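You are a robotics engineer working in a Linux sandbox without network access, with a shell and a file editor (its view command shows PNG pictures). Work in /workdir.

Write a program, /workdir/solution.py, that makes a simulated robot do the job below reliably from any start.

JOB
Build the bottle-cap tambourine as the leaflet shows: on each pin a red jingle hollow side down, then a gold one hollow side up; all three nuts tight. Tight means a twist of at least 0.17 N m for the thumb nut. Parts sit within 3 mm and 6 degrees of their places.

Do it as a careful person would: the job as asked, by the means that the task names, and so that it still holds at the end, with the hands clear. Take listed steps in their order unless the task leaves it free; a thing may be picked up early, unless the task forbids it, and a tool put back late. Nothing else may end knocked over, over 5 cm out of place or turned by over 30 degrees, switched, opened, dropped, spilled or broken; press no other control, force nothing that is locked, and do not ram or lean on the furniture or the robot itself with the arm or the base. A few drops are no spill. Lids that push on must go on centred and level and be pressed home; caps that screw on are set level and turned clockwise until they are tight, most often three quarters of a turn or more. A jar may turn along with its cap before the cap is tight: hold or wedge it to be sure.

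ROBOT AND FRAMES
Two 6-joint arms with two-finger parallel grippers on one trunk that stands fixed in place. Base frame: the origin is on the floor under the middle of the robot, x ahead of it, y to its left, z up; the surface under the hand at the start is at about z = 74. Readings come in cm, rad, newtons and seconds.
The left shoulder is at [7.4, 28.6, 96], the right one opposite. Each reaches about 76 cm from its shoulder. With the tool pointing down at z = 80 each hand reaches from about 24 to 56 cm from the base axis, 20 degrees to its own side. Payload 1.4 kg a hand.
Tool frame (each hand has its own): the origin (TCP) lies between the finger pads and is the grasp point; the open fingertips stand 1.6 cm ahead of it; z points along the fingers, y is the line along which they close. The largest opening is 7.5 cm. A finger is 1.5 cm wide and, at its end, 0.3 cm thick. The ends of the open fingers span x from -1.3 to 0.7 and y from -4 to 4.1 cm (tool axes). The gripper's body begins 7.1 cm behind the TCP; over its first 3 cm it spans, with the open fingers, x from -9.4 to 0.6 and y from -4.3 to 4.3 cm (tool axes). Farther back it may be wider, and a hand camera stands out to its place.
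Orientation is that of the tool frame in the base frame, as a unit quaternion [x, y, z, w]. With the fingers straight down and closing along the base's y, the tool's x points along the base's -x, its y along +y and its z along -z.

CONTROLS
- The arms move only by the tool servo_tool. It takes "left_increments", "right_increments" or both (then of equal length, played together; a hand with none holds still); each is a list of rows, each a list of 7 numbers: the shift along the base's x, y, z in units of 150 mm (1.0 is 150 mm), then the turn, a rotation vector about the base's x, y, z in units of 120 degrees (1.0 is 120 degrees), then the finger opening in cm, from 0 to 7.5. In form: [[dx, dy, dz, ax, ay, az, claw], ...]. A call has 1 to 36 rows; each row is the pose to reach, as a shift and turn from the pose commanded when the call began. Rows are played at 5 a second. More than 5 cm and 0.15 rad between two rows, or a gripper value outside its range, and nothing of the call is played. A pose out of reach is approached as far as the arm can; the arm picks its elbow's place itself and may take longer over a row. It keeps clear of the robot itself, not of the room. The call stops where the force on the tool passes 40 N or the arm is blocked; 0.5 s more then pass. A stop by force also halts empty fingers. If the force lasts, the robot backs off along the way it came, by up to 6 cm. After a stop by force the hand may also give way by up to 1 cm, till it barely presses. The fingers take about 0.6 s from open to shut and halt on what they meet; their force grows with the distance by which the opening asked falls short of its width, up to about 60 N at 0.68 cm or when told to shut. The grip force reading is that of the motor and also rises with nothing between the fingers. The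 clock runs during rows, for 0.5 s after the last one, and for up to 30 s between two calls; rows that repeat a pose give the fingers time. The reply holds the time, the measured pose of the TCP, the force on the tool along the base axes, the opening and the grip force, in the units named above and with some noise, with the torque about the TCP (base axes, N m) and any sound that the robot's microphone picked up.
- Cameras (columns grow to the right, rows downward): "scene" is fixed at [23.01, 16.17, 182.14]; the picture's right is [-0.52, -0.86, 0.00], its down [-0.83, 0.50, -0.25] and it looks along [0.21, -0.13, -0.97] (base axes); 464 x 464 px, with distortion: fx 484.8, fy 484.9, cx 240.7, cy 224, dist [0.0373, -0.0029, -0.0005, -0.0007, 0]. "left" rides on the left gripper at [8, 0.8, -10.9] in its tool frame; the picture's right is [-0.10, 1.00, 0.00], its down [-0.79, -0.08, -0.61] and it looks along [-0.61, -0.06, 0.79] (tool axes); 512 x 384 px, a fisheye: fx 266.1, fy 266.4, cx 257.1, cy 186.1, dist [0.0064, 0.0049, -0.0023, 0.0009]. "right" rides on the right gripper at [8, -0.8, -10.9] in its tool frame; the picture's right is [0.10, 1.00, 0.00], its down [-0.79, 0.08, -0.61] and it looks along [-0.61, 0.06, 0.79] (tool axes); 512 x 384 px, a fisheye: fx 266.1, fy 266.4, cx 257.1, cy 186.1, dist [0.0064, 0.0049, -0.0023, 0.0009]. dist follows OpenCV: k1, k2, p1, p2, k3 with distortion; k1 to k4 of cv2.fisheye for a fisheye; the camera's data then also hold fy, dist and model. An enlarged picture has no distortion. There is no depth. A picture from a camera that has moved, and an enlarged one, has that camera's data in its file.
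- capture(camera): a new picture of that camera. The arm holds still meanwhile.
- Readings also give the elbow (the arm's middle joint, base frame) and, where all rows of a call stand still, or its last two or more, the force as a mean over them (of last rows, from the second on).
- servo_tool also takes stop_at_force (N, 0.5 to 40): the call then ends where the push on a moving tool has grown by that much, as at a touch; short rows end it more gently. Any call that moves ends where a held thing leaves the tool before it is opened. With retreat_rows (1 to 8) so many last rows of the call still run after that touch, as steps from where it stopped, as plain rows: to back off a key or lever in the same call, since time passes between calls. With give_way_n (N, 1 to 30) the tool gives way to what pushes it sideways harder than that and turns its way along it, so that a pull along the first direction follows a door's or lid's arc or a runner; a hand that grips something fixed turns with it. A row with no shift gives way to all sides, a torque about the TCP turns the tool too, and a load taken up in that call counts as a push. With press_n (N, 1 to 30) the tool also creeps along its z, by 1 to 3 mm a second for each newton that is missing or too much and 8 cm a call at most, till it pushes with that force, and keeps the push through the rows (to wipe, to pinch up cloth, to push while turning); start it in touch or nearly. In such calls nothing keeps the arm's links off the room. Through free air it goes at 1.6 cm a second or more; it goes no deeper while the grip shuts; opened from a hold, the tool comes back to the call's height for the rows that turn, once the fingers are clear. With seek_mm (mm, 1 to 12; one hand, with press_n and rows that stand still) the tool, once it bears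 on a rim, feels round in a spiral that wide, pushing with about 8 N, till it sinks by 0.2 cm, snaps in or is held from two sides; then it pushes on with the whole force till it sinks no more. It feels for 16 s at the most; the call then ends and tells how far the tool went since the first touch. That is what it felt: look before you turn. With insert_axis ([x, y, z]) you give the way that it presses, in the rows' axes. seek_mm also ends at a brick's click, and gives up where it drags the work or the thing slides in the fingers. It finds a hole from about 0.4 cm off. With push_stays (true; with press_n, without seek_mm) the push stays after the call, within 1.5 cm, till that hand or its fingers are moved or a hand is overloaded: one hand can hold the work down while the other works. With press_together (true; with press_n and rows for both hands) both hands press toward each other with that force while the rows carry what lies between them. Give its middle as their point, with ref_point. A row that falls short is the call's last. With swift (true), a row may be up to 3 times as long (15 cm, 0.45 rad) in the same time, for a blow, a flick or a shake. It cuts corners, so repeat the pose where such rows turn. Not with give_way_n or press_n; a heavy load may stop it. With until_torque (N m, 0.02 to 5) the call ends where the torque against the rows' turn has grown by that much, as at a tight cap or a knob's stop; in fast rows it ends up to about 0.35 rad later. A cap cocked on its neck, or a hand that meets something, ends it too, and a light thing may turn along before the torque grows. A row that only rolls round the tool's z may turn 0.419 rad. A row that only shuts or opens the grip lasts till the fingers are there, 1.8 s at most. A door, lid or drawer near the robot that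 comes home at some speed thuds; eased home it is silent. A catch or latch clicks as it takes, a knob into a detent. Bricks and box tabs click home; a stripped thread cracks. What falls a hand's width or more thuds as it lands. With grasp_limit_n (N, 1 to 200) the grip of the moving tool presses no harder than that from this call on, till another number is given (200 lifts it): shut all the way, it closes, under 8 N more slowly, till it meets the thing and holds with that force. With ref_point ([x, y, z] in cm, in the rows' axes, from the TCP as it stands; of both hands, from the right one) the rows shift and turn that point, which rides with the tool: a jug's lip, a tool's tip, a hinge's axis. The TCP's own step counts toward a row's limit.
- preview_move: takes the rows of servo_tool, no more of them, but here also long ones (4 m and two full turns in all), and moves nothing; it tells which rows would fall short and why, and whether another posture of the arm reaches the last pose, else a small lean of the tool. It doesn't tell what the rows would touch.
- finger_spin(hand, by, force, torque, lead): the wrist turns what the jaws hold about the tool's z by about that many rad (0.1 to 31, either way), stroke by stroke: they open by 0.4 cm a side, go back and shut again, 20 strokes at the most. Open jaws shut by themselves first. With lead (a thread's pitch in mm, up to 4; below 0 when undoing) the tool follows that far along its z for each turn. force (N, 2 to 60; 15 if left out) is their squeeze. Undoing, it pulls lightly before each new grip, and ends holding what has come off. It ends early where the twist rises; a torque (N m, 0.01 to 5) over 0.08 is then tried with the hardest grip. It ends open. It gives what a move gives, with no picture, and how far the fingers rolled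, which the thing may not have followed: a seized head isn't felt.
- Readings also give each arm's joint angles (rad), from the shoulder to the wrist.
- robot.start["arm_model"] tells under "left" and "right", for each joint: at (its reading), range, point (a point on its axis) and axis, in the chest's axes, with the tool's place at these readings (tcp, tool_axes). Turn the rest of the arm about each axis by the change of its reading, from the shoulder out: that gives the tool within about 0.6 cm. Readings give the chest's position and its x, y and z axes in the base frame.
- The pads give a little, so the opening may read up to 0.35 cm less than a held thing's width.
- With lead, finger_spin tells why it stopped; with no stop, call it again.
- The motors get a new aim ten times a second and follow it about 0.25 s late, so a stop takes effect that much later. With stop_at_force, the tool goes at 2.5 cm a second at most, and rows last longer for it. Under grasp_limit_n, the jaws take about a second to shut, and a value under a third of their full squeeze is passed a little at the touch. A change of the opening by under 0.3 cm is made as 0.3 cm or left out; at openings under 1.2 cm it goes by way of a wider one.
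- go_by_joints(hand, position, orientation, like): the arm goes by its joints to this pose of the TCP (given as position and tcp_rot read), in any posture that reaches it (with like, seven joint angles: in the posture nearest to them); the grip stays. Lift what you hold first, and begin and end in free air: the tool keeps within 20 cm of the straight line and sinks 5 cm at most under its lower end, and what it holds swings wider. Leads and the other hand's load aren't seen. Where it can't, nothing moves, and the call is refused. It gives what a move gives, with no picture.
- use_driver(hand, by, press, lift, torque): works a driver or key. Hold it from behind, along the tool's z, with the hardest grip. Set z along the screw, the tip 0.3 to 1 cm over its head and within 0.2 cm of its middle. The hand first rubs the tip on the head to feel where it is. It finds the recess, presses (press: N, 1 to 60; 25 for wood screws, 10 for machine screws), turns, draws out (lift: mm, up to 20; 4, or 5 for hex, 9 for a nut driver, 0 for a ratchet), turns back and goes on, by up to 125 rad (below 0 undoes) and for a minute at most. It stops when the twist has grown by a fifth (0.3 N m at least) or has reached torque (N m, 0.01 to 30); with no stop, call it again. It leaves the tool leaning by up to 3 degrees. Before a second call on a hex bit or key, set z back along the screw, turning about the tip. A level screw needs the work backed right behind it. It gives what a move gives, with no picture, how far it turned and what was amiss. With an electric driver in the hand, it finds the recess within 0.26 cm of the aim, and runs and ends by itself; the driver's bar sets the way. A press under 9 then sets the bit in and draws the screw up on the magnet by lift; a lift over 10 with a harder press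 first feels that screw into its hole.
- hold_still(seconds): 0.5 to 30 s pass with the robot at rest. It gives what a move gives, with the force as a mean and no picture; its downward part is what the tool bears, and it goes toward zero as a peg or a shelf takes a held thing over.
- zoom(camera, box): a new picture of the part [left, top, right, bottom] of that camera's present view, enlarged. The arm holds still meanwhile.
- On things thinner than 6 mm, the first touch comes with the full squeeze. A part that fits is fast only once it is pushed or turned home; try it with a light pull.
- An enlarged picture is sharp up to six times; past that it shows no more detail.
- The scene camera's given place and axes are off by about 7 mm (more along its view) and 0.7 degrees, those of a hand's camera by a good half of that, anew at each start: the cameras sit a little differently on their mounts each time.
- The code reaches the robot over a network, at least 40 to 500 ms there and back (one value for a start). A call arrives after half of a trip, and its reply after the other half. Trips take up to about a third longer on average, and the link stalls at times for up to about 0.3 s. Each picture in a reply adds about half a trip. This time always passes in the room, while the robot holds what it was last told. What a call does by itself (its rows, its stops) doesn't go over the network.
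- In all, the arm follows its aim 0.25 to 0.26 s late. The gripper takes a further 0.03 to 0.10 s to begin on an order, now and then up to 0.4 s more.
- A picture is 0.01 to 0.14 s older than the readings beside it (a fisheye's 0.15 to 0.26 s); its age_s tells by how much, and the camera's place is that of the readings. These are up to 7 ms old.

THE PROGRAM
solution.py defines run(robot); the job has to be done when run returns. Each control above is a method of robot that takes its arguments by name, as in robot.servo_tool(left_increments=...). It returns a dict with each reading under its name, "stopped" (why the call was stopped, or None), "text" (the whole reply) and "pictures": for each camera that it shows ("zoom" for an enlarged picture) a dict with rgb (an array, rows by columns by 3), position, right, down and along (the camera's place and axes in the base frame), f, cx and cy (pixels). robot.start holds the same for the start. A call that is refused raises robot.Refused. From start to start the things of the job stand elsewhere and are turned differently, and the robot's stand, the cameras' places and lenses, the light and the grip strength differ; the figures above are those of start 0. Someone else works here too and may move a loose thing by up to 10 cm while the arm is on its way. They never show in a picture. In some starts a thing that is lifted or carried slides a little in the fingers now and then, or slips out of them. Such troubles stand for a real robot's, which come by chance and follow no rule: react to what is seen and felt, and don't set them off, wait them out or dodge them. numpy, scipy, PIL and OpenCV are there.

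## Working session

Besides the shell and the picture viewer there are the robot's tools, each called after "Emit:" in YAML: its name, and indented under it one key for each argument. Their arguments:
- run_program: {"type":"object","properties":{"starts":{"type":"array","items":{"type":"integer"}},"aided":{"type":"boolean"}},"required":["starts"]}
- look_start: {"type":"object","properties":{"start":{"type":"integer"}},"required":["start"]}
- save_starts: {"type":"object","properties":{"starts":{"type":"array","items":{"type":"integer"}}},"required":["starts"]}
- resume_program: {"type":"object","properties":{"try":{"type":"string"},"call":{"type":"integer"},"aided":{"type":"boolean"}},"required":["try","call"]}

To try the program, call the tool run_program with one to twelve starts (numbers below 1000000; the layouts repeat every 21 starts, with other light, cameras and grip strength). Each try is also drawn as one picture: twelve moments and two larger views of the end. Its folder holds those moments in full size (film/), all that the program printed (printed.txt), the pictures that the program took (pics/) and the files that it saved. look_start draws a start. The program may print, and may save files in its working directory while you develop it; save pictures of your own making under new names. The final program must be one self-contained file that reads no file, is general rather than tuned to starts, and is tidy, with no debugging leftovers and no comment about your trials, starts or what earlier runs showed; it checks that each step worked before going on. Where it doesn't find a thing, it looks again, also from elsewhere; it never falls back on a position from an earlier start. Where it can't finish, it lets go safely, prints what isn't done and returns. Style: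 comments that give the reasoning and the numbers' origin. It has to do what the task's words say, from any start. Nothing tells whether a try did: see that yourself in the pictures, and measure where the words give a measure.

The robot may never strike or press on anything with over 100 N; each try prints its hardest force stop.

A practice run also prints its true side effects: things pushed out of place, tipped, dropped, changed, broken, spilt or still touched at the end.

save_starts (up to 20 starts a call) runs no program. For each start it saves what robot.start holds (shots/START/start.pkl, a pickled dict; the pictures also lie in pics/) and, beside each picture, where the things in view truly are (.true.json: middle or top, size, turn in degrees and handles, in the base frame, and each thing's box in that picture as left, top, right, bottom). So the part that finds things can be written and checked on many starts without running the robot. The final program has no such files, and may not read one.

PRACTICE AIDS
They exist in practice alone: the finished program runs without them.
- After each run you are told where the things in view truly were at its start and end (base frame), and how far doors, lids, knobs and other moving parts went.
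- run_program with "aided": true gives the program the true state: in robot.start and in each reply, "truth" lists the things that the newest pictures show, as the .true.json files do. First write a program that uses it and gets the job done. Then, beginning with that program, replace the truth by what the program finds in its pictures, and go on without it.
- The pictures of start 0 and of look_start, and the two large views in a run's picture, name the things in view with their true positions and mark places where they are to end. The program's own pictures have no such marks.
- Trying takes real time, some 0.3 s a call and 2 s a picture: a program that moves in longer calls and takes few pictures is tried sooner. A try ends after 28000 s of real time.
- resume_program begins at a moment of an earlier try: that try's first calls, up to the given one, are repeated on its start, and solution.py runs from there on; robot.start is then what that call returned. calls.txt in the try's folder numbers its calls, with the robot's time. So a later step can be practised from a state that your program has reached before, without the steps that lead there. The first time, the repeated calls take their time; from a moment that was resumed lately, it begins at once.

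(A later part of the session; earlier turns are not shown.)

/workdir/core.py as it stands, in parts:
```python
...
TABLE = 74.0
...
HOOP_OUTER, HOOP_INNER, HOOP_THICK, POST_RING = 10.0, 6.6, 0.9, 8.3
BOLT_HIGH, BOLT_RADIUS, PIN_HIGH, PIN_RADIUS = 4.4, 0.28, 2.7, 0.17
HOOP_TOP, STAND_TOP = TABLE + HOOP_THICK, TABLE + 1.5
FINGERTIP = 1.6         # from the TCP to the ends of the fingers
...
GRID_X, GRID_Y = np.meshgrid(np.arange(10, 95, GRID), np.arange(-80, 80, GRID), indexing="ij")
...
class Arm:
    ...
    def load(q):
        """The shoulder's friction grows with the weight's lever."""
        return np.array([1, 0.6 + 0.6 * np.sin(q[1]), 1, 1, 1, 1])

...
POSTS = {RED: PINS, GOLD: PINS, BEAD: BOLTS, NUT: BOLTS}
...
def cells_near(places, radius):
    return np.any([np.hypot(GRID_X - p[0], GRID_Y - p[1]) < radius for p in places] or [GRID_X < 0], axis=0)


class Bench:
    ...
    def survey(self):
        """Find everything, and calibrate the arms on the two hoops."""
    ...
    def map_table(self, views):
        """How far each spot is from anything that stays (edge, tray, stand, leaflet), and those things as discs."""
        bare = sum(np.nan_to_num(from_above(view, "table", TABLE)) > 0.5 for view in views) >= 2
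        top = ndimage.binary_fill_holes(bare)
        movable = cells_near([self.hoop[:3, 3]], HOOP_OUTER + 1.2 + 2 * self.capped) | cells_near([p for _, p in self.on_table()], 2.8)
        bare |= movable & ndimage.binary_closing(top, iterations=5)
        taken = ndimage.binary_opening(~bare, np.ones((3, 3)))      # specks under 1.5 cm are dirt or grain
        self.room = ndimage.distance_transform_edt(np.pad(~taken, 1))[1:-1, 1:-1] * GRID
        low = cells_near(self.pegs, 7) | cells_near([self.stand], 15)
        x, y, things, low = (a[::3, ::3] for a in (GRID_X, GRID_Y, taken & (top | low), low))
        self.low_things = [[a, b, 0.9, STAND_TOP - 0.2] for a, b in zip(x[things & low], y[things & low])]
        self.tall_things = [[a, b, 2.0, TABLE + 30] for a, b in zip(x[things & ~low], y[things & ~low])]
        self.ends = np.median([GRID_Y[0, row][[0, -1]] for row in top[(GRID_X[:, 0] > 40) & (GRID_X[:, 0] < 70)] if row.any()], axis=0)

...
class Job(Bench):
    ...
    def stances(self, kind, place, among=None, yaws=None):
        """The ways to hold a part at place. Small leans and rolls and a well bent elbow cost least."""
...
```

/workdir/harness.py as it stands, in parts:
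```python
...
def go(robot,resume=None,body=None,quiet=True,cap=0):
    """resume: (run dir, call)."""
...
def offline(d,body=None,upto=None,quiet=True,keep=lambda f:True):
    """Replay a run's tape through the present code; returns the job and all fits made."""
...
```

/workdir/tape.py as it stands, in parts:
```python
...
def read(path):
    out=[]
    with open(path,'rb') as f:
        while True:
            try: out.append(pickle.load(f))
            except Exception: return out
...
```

```bash
cd /workdir && ls shots | head -3; ./py - <<'E'
import json,glob
f=sorted(glob.glob('shots/*/pics/*scene*.true.json')+glob.glob('shots/*/*scene*.true.json'))[0]
d=json.load(open(f))
for t in (d if isinstance(d,list) else d.get('things',d)):
    print(str(t)[:200])
E
sed -n 75,400p src/20_vision.py
```

```text
0
1
10
{'name': 'pinned hoop', 'centre': [52.3, 3.3, 76.6], 'size': [20.0, 20.0, 5.3], 'yaw': -12.0, 'tilt': 0, 'foot_top_z': [74.0, 79.3], 'box': [178, 166, 265, 250]}
{'name': 'teal hoop', 'centre': [54.9, 36.7, 75.9], 'size': [20.0, 20.0, 0.9], 'yaw': -49.0, 'tilt': 0, 'foot_top_z': [75.5, 76.4], 'box': [37, 225, 131, 316]}
{'name': 'red jingle', 'centre': [45.5, -17.6, 76.5], 'size': [3.2, 3.2, 0.6], 'yaw': -87.0, 'tilt': 0, 'foot_top_z': [76.2, 76.8], 'box': [307, 178, 321, 192]}
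{'name': 'gold jingle', 'centre': [51.1, -17.3, 77.0], 'size': [3.2, 3.2, 0.7], 'yaw': -87.0, 'tilt': 0, 'foot_top_z': [76.7, 77.3], 'box': [294, 157, 307, 171]}
{'name': 'red jingle', 'centre': [45.8, -22.8, 76.5], 'size': [3.2, 3.2, 0.6], 'yaw': -64.0, 'tilt': 0, 'foot_top_z': [76.2, 76.8], 'box': [325, 167, 339, 180]}
{'name': 'gold jingle', 'centre': [51.4, -22.5, 77.0], 'size': [3.2, 3.2, 0.7], 'yaw': -64.0, 'tilt': 0, 'foot_top_z': [76.7, 77.3], 'box': [311, 146, 326, 159]}
{'name': 'red jingle', 'centre': [46.1, -27.9, 76.5], 'size': [3.2, 3.2, 0.6], 'yaw': -41.0, 'tilt': 0, 'foot_top_z': [76.2, 76.8], 'box': [343, 155, 357, 168]}
{'name': 'gold jingle', 'centre': [51.6, -27.7, 77.0], 'size': [3.2, 3.2, 0.7], 'yaw': -41.0, 'tilt': 0, 'foot_top_z': [76.7, 77.3], 'box': [330, 135, 343, 147]}
{'name': 'red jingle', 'centre': [46.3, -33.1, 76.5], 'size': [3.2, 3.2, 0.6], 'yaw': -18.0, 'tilt': 0, 'foot_top_z': [76.2, 76.8], 'box': [361, 143, 374, 155]}
{'name': 'gold jingle', 'centre': [51.9, -32.9, 77.0], 'size': [3.2, 3.2, 0.7], 'yaw': -18.0, 'tilt': 0, 'foot_top_z': [76.7, 77.3], 'box': [347, 123, 362, 136]}
{'name': 'red jingle', 'centre': [46.6, -38.3, 76.5], 'size': [3.2, 3.2, 0.6], 'yaw': 5.0, 'tilt': 0, 'foot_top_z': [76.2, 76.8], 'box': [378, 132, 389, 142]}
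{'name': 'gold jingle', 'centre': [52.2, -38.1, 77.0], 'size': [3.2, 3.2, 0.7], 'yaw': 5.0, 'tilt': 0, 'foot_top_z': [76.7, 77.3], 'box': [365, 113, 378, 125]}
{'name': 'spacer bead', 'centre': [38.1, 19.0, 75.1], 'size': [2.0, 2.0, 2.2], 'yaw': 92.0, 'tilt': 0, 'foot_top_z': [74.0, 76.2], 'box': [187, 289, 197, 299]}
{'name': 'spacer bead', 'centre': [33.8, 28.8, 75.1], 'size': [2.0, 2.0, 2.2], 'yaw': -78.0, 'tilt': 0, 'foot_top_z': [74.0, 76.2], 'box': [157, 331, 168, 341]}
{'name': 'spacer bead', 'centre': [29.4, 42.8, 75.1], 'size': [2.0, 2.0, 2.2], 'yaw': 142.0, 'tilt': 0, 'foot_top_z': [74.0, 76.2], 'box': [107, 385, 119, 396]}
{'name': 'thumb nut', 'centre': [59.9, -28.4, 74.4], 'size': [2.5, 2.5, 0.9], 'yaw': -130.0, 'tilt': 0, 'foot_top_z': [74.0, 74.9], 'box': [312, 111, 323, 122]}
    "contrast": lambda get, view: get("colour") @ np.array([[1, 0.7, 0.12], [0, -0.7, 0.12], [-1, 0, 0.12]]),
    "warm": lambda get, view: get("colour") @ [1, 0, -1] / (3 * get("light") + 0.15),
    "rosy": lambda get, view: get("colour") @ [1, -1, 0] / (3 * get("light") + 0.15),
    "hue": lambda get, view: get("rosy") / np.maximum(get("warm"), 0.03),
    "plain": lambda get, view: ramp(np.hypot(get("warm"), get("rosy")), 0.08, 0.025),
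    "table": lambda get, view: ramp(np.hypot(get("warm"), get("rosy")), 0.045, 0.025) * ramp(get("light"), 0.3, 0.4),
    "wood": lambda get, view: ramp(get("warm"), 0.02, 0.08) * ramp(get("rosy"), 0.2, 0.14),
    "teal": lambda get, view: ramp(get("rosy"), -0.04, -0.12) * ramp(get("warm") - get("rosy"), -0.14, -0.08),
    "not teal": lambda get, view: 1 - get("teal"),
    "red": lambda get, view: ramp(get("rosy"), 0.12, 0.25) * ramp(get("hue"), 0.7, 0.85),
    "gold": lambda get, view: ramp(get("warm") - 1.2 * get("rosy"), 0.07, 0.16),
    "brown": lambda get, view: ramp(get("rosy"), 0.025, 0.08) * ramp(get("hue"), 0.42, 0.56) * ramp(get("rosy"), 0.3, 0.22),
}


def table_grey(views):
    """The commonest near-grey colour where the views look at the middle of the work area."""
    x, y = np.meshgrid(np.arange(38, 62.0), np.arange(-40, 40.0))
    points = np.stack([x, y, np.full_like(x, TABLE)], -1)
    rgb = np.vstack([sample(v.rgb.astype(np.float32), v.project(points)).reshape(-1, 3) for v in views])
    rgb = rgb[np.nan_to_num(rgb.mean(1)) > 80]
    tint = rgb @ np.array([[1, 1], [0, -1], [-1, 0]]) / rgb.sum(1, keepdims=True)
    counts = np.histogram2d(*tint.T, bins=41, range=[[-0.082, 0.082]] * 2)[0]
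    peak = np.unravel_index(ndimage.gaussian_filter(counts, 1).argmax(), counts.shape)
    return np.median(rgb[np.abs(tint - (np.array(peak) - 20) * 0.004).max(1) < 0.012], axis=0)


# ---------------------------------------------------------------- shapes
# A shape maps the camera's place, in the thing's own frame, to sets of edge points:
# (points, tangents, outward directions, the layer that falls off going outward).

def circle(radius, z, count):
    angles = (np.arange(count) + 0.5) * 2 * np.pi / count
    out = np.c_[np.cos(angles), np.sin(angles), np.zeros(count)]
    return out * radius + z * UP, np.cross(UP, out), out


def ring_edges(eye, colour):
    """Outline of a hoop whose top is at z = 0, and the brink above each side that the camera sees."""
    edges = []
    for radius, sign in ((HOOP_OUTER, 1), (HOOP_INNER, -1)):
        top, along, out = circle(radius, 0, 140)
        facing = sign * ((eye - top) * out).sum(1) / np.linalg.norm(eye - top, axis=1)
        edges.append((top - np.outer(facing > 0, UP * HOOP_THICK), along, sign * out, colour))
        edges.append((top[facing > 0.2], along[facing > 0.2], sign * out[facing > 0.2], "bright"))
    return edges


def rod_edges(eye, feet, radius, low, high, colour):
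    """Both flanks of upright rods."""
    axis = np.array([foot + z * UP for foot in feet for z in np.arange(low, high, 0.15)]).reshape(-1, 3)
    toward = (eye - axis) * [1, 1, 0]
    level = np.maximum(np.linalg.norm(toward, axis=1, keepdims=True), radius * 1.01)
    toward, sine = toward / level, radius / level
    flanks = [sine * toward + s * np.sqrt(1 - sine ** 2) * np.cross(UP, toward) for s in (1, -1)]
    return [(axis + radius * out, np.tile(UP, (len(axis), 1)), out, colour) for out in flanks]


def turned_edges(eye, profile, colour, at=np.zeros(3), count=72):
    """Outline of a convex body of revolution: in each direction, the circle that stands out farthest."""
    eye = eye - at
    sight = -eye / np.linalg.norm(eye)
    across = np.cross(sight, [0.01, 0.02, 1])
    across /= np.linalg.norm(across)
    ways = circle(1, 0, count)[2][:, :2] @ np.array([across, np.cross(sight, across)])
    rims = np.vstack([circle(r, z, 180)[0] for r, z in profile])
    best = rims[(((rims - eye) / ((rims - eye) @ sight)[:, None]) @ ways.T).argmax(0)]
    return [(best + at, np.cross(sight, ways), ways, colour)]


def hole_edges(radius, z, colour=None, at=np.zeros(3), count=24):
    """A deep hole is dark; through one in thin metal, something other than its colour shows."""
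    rim, along, out = circle(radius, z, count)
    return [(rim + at, along, -out, colour or "bright")]


def post_at(k):
    return POST_RING * heading(k * np.pi / 4)


def post_high(k):
    return PIN_HIGH if k in PINS else BOLT_HIGH


def bolt_end_edges(eye):
    """The end of a bolt, its tip at z = 0, against the teal hoop."""
    (points, along, out, layer), = turned_edges(eye, [(0.19, 0), (0.29, -0.1)], "not teal", count=32)
    upper = out[:, 2] > 0
    return [(points[upper], along[upper], out[upper], layer)] + rod_edges(eye, [np.zeros(3)], 0.29, -1.1, -0.1, layer)


def teal_edges(eye, holes=True):
    return ring_edges(eye, "teal") + [edge for k in range(8 * holes) for edge in hole_edges(0.375, 0, "any", post_at(k), 16)]


# ---------------------------------------------------------------- fitting shapes to pictures

def seek_edges(view, uv, normals, reach, layer, fine):
    """Along each normal, the offset (px) at which the layer falls off, and its weight.

    A fine search takes the steepest change of colour there, which blur and shading don't shift.
    """
    step = max(0.5, reach / 16)
    blur = max(1.6, reach / 12 / step)
    skip = int(round(1.5 * blur)) + 1
    s = np.arange(-int(reach / step) - skip - 1, int(reach / step) + skip + 2) * step
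    lines = uv[:, None] + s[:, None] * normals[:, None]
    beside = normals[:, None, ::-1] * [1.2, -1.2]
    colour, value = (sum(sample(view.layer(name), lines + k * beside) for k in (-1, 0, 1)) / 3
                     for name in ("contrast", "light" if layer == "any" else layer))
    slope = np.linalg.norm(ndimage.gaussian_filter1d(colour if fine else 0.2 * value[..., None], blur, axis=1, order=1), axis=2) * blur
    fall = np.full_like(value, 0.5) if layer == "any" else np.roll(value, skip, 1) - np.roll(value, -skip, 1)
    peak = (slope >= np.roll(slope, 1, 1)) & (slope >= np.roll(slope, -1, 1)) & (np.abs(s) <= reach)
    quality = np.nan_to_num(ramp(slope, 0.002, 0.012) * ramp(fall, 0.1, 0.5)) * peak
    score = quality * np.nan_to_num(np.sqrt(slope) * np.minimum(fall, 1)) * np.exp(-(s / reach) ** 2)
    rows, best = np.arange(len(uv)), np.clip(score.argmax(1), 1, len(s) - 2)
    a, b, c = (np.nan_to_num(slope[rows, best + k]) for k in (-1, 0, 1))
    offset = s[best] + 0.5 * step * np.clip((a - c) / np.minimum(a - 2 * b + c, -1e-9), -1, 1)
    return offset, quality[rows, best]


class Fit:
    """A shape's pose in a camera's frame, drawn onto the edges of the picture.

    slack is how far (cm, rad; the thing's own axes) the first guess may be off, and reach how far (cm)
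    edges are sought at first. The search narrows from there to about two pixels.
    """

    def __init__(self, view, shape, guess, slack, reach, rough=0.0):
        self.view, M, moved = view, guess, np.zeros(6)
        scale = view.focal[0] / np.linalg.norm(guess[:3, 3])
        finest = max(2.0, rough * scale)
        reaches = [max(reach * scale, finest)] * 2
        while reaches[-1] > finest:
            reaches.append(max(reaches[-1] * 0.65, finest))
        prior = np.diag(1 / np.array(slack, float) ** 2)
        for reach in reaches + [finest]:
            A, offset, quality, uv = self.measure(shape, M, reach, reach <= max(5, 1.6 * finest))
            noise, x = max(reach / 3, 0.8), np.zeros(6)
            for share in (1.2, 0.9, 0.7, 0.55, 0.5, 0.5):
                w = quality * np.clip(1 - ((offset - A @ x) / (share * reach)) ** 2, 0, 1) ** 2
                self.certainty = A.T @ (A * w[:, None]) / noise ** 2
                x = np.linalg.solve(self.certainty + prior, A.T @ (w * offset) / noise ** 2 - prior @ moved)
            M, moved = M @ pose(turn(x[3:]), x[:3]), moved + x
        self.local, self.found = M, uv[w > 0.3]
        self.share = len(self.found) / max(len(uv), 30)     # of the edge points that lie in the picture

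    def measure(self, shape, M, reach, fine):
        view, rows = self.view, []
        for points, along, out, layer in shape(inverse(M)[:3, 3]):
            if not len(points) or (layer in ("bright", "any") and not fine):
                continue
            C = apply(M, points)
            uv = view.pixels(C)
            J = np.stack([(view.pixels(C + e * 1e-3) - uv) * 1e3 for e in M[:3, :3].T], -1)
            normals = np.einsum("nij,nj->ni", J, along)[:, ::-1] * [1, -1]
            normals /= np.linalg.norm(normals, axis=1, keepdims=True) + 1e-9
            normals *= np.sign(np.einsum("nij,nj,ni->n", J, out, normals))[:, None]
            slopes = np.einsum("ni,nij->nj", normals, J)
            offset, quality = seek_edges(view, uv, normals, reach, layer, fine)
            inside = np.all((uv > 4) & (uv < np.array(view.rgb.shape[1::-1]) - 5), axis=1)
            rows.append([part[inside] for part in (np.c_[slopes, np.cross(points, slopes)], offset, quality,
                                                   uv + normals * offset[:, None])])
        return [np.concatenate(part) for part in zip(*rows)]

    @property
    def pose(self):
        return self.view.pose @ self.local


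def fit_at(view, shape, T, slack, reach, rough=0.0):
    """Fit from a guess given in the base frame."""
    return Fit(view, shape, inverse(view.pose) @ T, slack, reach, rough)


# ---------------------------------------------------------------- finding things

GRID = 0.5      # cm a cell in maps of the table
GRID_X, GRID_Y = np.meshgrid(np.arange(10, 95, GRID), np.arange(-80, 80, GRID), indexing="ij")


def from_above(view, layer, z):
    """A layer laid out on the plane at height z; NaN where the picture doesn't show it."""
    return sample(view.layer(layer), view.project(np.stack([GRID_X, GRID_Y, np.full_like(GRID_X, z)], -1)))


def spot_ring(view, colour, z):
    """Best place for a hoop of this colour, and the share of a perfect match that it has."""
    r = np.hypot(*np.meshgrid(*[np.arange(-12, 12.1, GRID)] * 2))
    band = (r > HOOP_INNER) & (r < HOOP_OUTER)
    rims = ((r > HOOP_INNER - 2.5) & (r < HOOP_INNER - 0.5), (r > HOOP_OUTER + 0.5) & (r < HOOP_OUTER + 2))
    layout = np.nan_to_num(from_above(view, colour, z))
    on, inside, outside = (cv2.filter2D(layout, -1, (m / m.sum()).astype(np.float32)) for m in (band, *rims))
    score = on - np.maximum(inside, outside)
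    best = np.unravel_index(score.argmax(), score.shape)
    return np.array([GRID_X[best], GRID_Y[best], z]), score[best]


def spot_yaw(fits, capped):
    """The hoop's turn. Pins are brass and bolts colourless; on the teal hoop only the bolts or their nuts stand out."""
    angles = np.radians(np.arange(360))
    brass, steel = np.zeros(360), np.zeros(360)
    for fit in fits:
        M = fit.local @ flat_pose([0, 0, 0], -yaw_of(fit.pose))

        def along(layer, low, high, aside):
            rods = [[POST_RING * heading(a) + z * UP for z in np.linspace(low, high, 7)] for a in angles]
            values = np.nan_to_num(sample(fit.view.layer(layer), fit.view.pixels(apply(M, rods)))).mean(1)
            return np.maximum(values - np.maximum(np.roll(values, aside), np.roll(values, -aside)), 0)

        if capped:
            steel += along("not teal", 0.4, 1.2, 14)
        else:
            brass += along("gold", 0.3, 2.4, 4)
            steel += along("plain", 0.2, 1.0, 4)
    pin = ndimage.gaussian_filter1d(brass - steel, 1, mode="wrap")
    score = sum(np.roll(pin, -45 * k) for k in PINS) - sum(np.roll(pin, -45 * k) for k in BOLTS)
    return angles[score.argmax()]


def spot_holes(view, M):
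    """The turn (mod 45 degrees) of the teal hoop's eight holes: there the colour differs from that nearby."""
    points = circle(POST_RING, 0, 720)[0]
    colour = sample(view.layer("contrast"), view.pixels(apply(M, points)))
    odd = np.linalg.norm(colour - ndimage.median_filter(np.nan_to_num(colour), (41, 1), mode="wrap"), axis=1)
    odd = ndimage.uniform_filter1d(np.minimum(np.nan_to_num(odd), 0.06), 9, mode="wrap")      # a hole spans 5 degrees
    return np.radians((odd.reshape(8, 90).sum(0).argmax() + 0.5) / 2)


def scan_turn(view, M, rods, span):
    """The turn of a hoop (pose M in the camera's frame) at which most of its rods have an edge on both flanks.

    Bare steel mirrors what is around it, so only the edges' direction and spacing are used, not their sign.
    Returns the turn and how far it stands out from the best one elsewhere.
    """
    colour = view.layer("contrast")
    across, down = (ndimage.gaussian_filter(colour, (1.1, 1.1, 0), order=order) for order in ((0, 1, 0), (1, 0, 0)))
    turns = np.arange(-span, span, 0.002)
    score = np.zeros(len(turns))
    eye = inverse(M)[:3, 3]
    for k, radius, low, high in rods:
        feet = POST_RING * np.array([heading(k * np.pi / 4 + a) for a in turns])
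        aside = np.cross(UP, eye - feet)
        aside *= radius / np.linalg.norm(aside, axis=1, keepdims=True)
        heights = np.arange(low, high, 0.08)[:, None] * UP
        sides = [view.pixels(apply(M, (feet + s * aside)[:, None] + heights)) for s in (1, -1)]
        normal = sides[0] - sides[1]
        normal /= np.linalg.norm(normal, axis=2, keepdims=True)
        strengths = []
        for uv in sides:
            du, dv = (np.nan_to_num(sample(slope, uv)) for slope in (across, down))
            crossing, along = du * normal[..., :1] + dv * normal[..., 1:], du * normal[..., 1:] - dv * normal[..., :1]
            crossing, along = (np.linalg.norm(ndimage.uniform_filter1d(g, 5, axis=1), axis=2) for g in (crossing, along))
            strength = np.maximum(crossing - 1.5 * along, 0)
            strengths.append(strength / (strength + 0.012))
        shown = np.linalg.norm(np.diff(sides[0], axis=1), axis=2).mean() / 20       # long in the picture counts more
        score += shown * (strengths[0] * strengths[1]).sum(1)
    best = score.argmax()
    return turns[best], score[best] - np.max(score[np.abs(turns - turns[best]) > 0.02], initial=0)


class Kind:
    """A small part: the circles (radius, height) of its outline and of its hole, and the height at which it waits.

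    pads is the height at which it is taken, and how far the fingertips reach below that.
    mouth is the height at which a post enters its hole.
    """

    def __init__(self, name, colour, profile, hole, rest, pads, mouth=0.0):
        self.name, self.colour, self.profile, self.hole = name, colour, profile, hole
        self.rest, self.pads, self.mouth = rest, pads, mouth
        self.radius, self.high = np.max(profile, axis=0)
        self.jingle = rest > TABLE
        self.rough = 0.17 if self.jingle else 0.07      # teeth and corners stand out of the outline

    def edges(self, eye):
        edges = turned_edges(eye, self.profile, self.colour) + hole_edges(*self.hole, self.colour if self.jingle else None)
        return edges if self.jingle else edges + rod_edges(eye, [np.zeros(3)], self.radius, 0.15, self.high, self.colour)

    def pinched_edges(self, eye):
        """Without the flanks: they sink into the pads, which would make the part seem smaller, and so farther."""
        aside = np.cross(UP, eye) / np.linalg.norm(eye[:2])
        points, along, out, layer = turned_edges(eye, self.profile, self.colour)[0]
        shown = np.abs(out @ aside) < 0.8
        return [(points[shown], along[shown], out[shown], layer), self.edges(eye)[1]]

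    def grip(self, place, yaw, lean):
        """The hand's pose with its pads on a part that stands at place."""
        R = hand_axes(yaw, lean)
        corner = 0.5 * max(0, np.sin(lean)) * (place[2] < HOOP_TOP)     # on the table, only the lower corner gets down
        return pose(R, place + self.pads[0] * UP - R @ [corner, 0, FINGERTIP - self.pads[1]])


RED = Kind("red jingle", "red", [(1.57, 0), (1.41, 0.46), (1.275, 0.61)], (0.305, 0.59), 76.2, (0.1, 0.7), 0.56)
GOLD = Kind("gold jingle", "gold", [(1.275, 0), (1.41, 0.15), (1.57, 0.61)], (0.305, 0.03), 76.7, (0.5, 0.65))
BEAD = Kind("bead", "brown", [(1.0, 0), (1.0, 2.2)], (0.36, 2.2), TABLE, (1.3, 0.8))
NUT = Kind("nut", "gold", [(1.236, 0), (1.236, 0.9)], (0.325, 0.9), TABLE, (0.55, 0.42))


def spot_parts(view, kind, z):
    """Patches of a kind's colour and size, if it lay at height z: (place, share of colourless ground around it)."""
    mask = (ndimage.gaussian_filter(view.layer(kind.colour), 0.6) > 0.5).astype(np.uint8)
    labels, _ = ndimage.label(ndimage.binary_fill_holes(mask) if view.fisheye is None else mask)
    eye, found = view.pose[:3, 3], []
    for label, box in enumerate(ndimage.find_objects(labels), 1):
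        if min(box[0].start, box[1].start) < 2 or box[0].stop > mask.shape[0] - 2 or box[1].stop > mask.shape[1] - 2:
            continue
        uv = np.argwhere(labels[box] == label)[:, ::-1] + [box[1].start, box[0].start]
        if len(uv) < 12:
            continue
        place = np.r_[view.on_level(uv.mean(0), z + kind.high / 2)[:2], z]
        outline = view.project(place + turned_edges(eye - place, kind.profile, kind.colour, count=24)[0][0])
        model = cv2.convexHull(outline.astype(np.float32))
        area, middle = cv2.contourArea(model), outline.mean(0)
        within = np.mean([cv2.pointPolygonTest(model, (float(u), float(v)), True) > -1.5 for u, v in uv[::len(uv) // 40 + 1]])
        if not (0.5 < len(uv) / max(area, 1) < 1.6 and within > 0.75):
            continue
        around = middle + (outline - middle) * (1.3 + 2 / np.sqrt(area / np.pi))
        found.append((place, np.nan_to_num(sample(view.layer("plain"), around)).mean()))
    return found
```

```bash
cd /workdir && ./py - <<'E'
def sub(f,a,b,n=1):
    s=open(f).read(); assert s.count(a)==n,(f,a,s.count(a))
    open(f,'w').write(s.replace(a,b))
B,J,R='src/40_bench.py','src/50_job.py','src/38_room.py'
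sub(B,'''        low = cells_near(self.pegs, 7) | cells_near([self.stand], 15)
        x, y, things, low = (a[::3, ::3] for a in (GRID_X, GRID_Y, taken & (top | low), low))
        self.low_things = [[a, b, 0.9, STAND_TOP - 0.2] for a, b in zip(x[things & low], y[things & low])]
        self.tall_things = [[a, b, 2.0, TABLE + 30] for a, b in zip(x[things & ~low], y[things & ~low])]
''','''        known = np.where(cells_near([self.stand], 15), STAND_TOP - 0.2, TRAY_TOP * cells_near(self.pegs, 7))
        cells = np.stack([GRID_X, GRID_Y, known], -1)[::3, ::3][(taken & (top | (known > 0)))[::3, ::3]]
        self.low_things = [[x, y, 0.9, z] for x, y, z in cells if z]
        self.tall_things = [[x, y, 2.0, TABLE + 30] for x, y, z in cells if not z]
''')
sub('src/10_base.py',"HOOP_TOP, STAND_TOP = TABLE + HOOP_THICK, TABLE + 1.5","HOOP_TOP, TRAY_TOP, STAND_TOP = TABLE + HOOP_THICK, TABLE + 0.9, TABLE + 1.5")
E
./build.sh; cat > tmp/surv.py <<'E'
import sys; sys.path.insert(0,'/workdir')
import glob,re,numpy as np,harness,core
from core import *
for s in sys.argv[1:]:
    d=sorted(glob.glob('runs/*_start'+s))[-1]
    job,fits=harness.offline(d,body=lambda j:j.survey(),keep=lambda f:False)
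    out=[]
    for kind in POSTS:
        for p in job.loose[kind]:
            st=job.stances(kind,p)
            b=min(st,key=lambda a:a.cost) if st else None
            if b is None or b.cost>1.0 or len({(a.arm,a.lean) for a in st})<2: out.append((kind.name,p[:2].round().tolist(),len(st),b and (round(float(b.cost),1),b.lean)))
    print(s,int(s)%21,job.ends,len(job.low_things),len(job.tall_things),out,flush=True)
E
./py tmp/surv.py 51 61; cat src/35_calibration.py; cat build.sh
```

```text
51 9 [-55.   64.5] 295 95 []
61 19 [-55.   64.5] 298 92 [('bead', [35.0, 43.0], 70, (2.0, 0.0))]

# ---------------------------------------------------------------- calibration

TIP_X, TIP_Z, TIP_SPAN = 0.61, 1.27, 7.83     # the open fingertips' ends as the camera sees them (tool frame)


def find_fingertips(views):
    """The point between the open fingertips in the camera's frame, from equal zooms of different backgrounds."""
    view, given = views[0], views[0].arm.given_mount
    bright = np.max([v.layer("light") for v in views], axis=0)      # only the fingers stay dark in all
    rays = []
    for side in (1, -1):
        x, y = np.meshgrid(np.arange(-2.5, 2, 0.01), np.arange(-1.6, 1.6, 0.01), indexing="ij")
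        patch = apply(inverse(given), np.stack([x + TIP_X, y + side * TIP_SPAN / 2, np.full_like(x, TIP_Z)], -1))
        light = np.nan_to_num(sample(bright, view.pixels(patch)), nan=1)
        level = (np.percentile(light, 4) + np.percentile(light[x > 0], 40)) / 2
        labels = ndimage.label(light < level)[0]
        finger = labels == np.bincount(labels[:60][labels[:60] > 0], minlength=2).argmax()
        end = finger & (x > x[finger].max() - 0.15)
        rays.append(patch[end].mean(0) / np.linalg.norm(patch[end].mean(0)))
    across = TIP_SPAN * given[1, :3]
    lengths = np.linalg.lstsq(np.c_[rays[0], -rays[1]], across, rcond=None)[0]
    return (rays[0] * lengths[0] + rays[1] * lengths[1]) / 2


def calibrate(arms, sightings):
    """Find each arm's joint errors and camera tilt such that all sightings of each hoop agree and lie level.

    sightings maps the height of a hoop's top to its fits. Returns each fit's misfit in standard deviations.
    """
    spread = np.r_[[0.03] * 6, [0.008] * 4, [0.003] * 3]     # rad: offsets of a few degrees, sag, camera tilt
    usual = np.r_[[0] * 6, 0.012, 0, 0.01, 0.01, [0] * 3]     # the weight bends the arm down
    fits = [(z, fit) for z, group in sightings.items() for fit in group]
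    roots = []
    for _, fit in fits:
        eye = inverse(fit.local)[:3, 3]
        doubt = np.linalg.inv(fit.certainty + np.eye(6)) * 4 + np.diag(np.r_[[0.06] * 3, [0.002] * 3] ** 2)    # backlash
        doubt[:3, :3] += np.outer(eye, eye) * (eye @ eye) * (0.06 / fit.view.focal[0]) ** 2     # range, from the size
        roots.append(np.linalg.cholesky(np.linalg.inv(doubt)).T)
    levels = [z for z, group in sightings.items() if group]

    def misfits(x):
        for arm, own in zip(arms, x[:26].reshape(2, 13) * spread + usual):
            R = turn(own[10:]) @ arm.given_mount[:3, :3]
            arm.errors, arm.mount = own[:10], pose(R, [TIP_X, 0, TIP_Z] - R @ arm.fingertips)
        centres = dict(zip(levels, x[26:].reshape(-1, 2)))
        return np.array([root @ gap(inverse(flat_pose([*centres[z], z], yaw_of(fit.pose))) @ fit.pose, np.eye(4))
                         for (z, fit), root in zip(fits, roots)])

    def cost(x):
        m = misfits(x)
        soft = (1 + (m * m).sum(1, keepdims=True) / 25) ** -0.35     # a wrong fit mustn't spoil the rest
        return np.r_[(m * soft).ravel(), x[:26]]

    start = np.r_[np.zeros(26), *[np.median([f.pose[:2, 3] for f in sightings[z]], axis=0) for z in levels]]
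    return np.linalg.norm(misfits(least_squares(cost, start, xtol=1e-4, ftol=1e-4).x), axis=1)
#!/bin/bash
cd /workdir; cat src/*.py > core.py
```

```bash
cd /workdir && cp solution.py tmp/test027.py && cat > solution.py <<'E'
import sys; sys.path.insert(0,'/workdir')
import harness, core
def run(robot):
    core.MAX_TROUBLES=5
    harness.go(robot,cap=100)
E
df -h /workdir | tail -1; du -sh runs
```

```text
/dev/vda        252G  5.4G   76G   7% /
3.8G	runs
```

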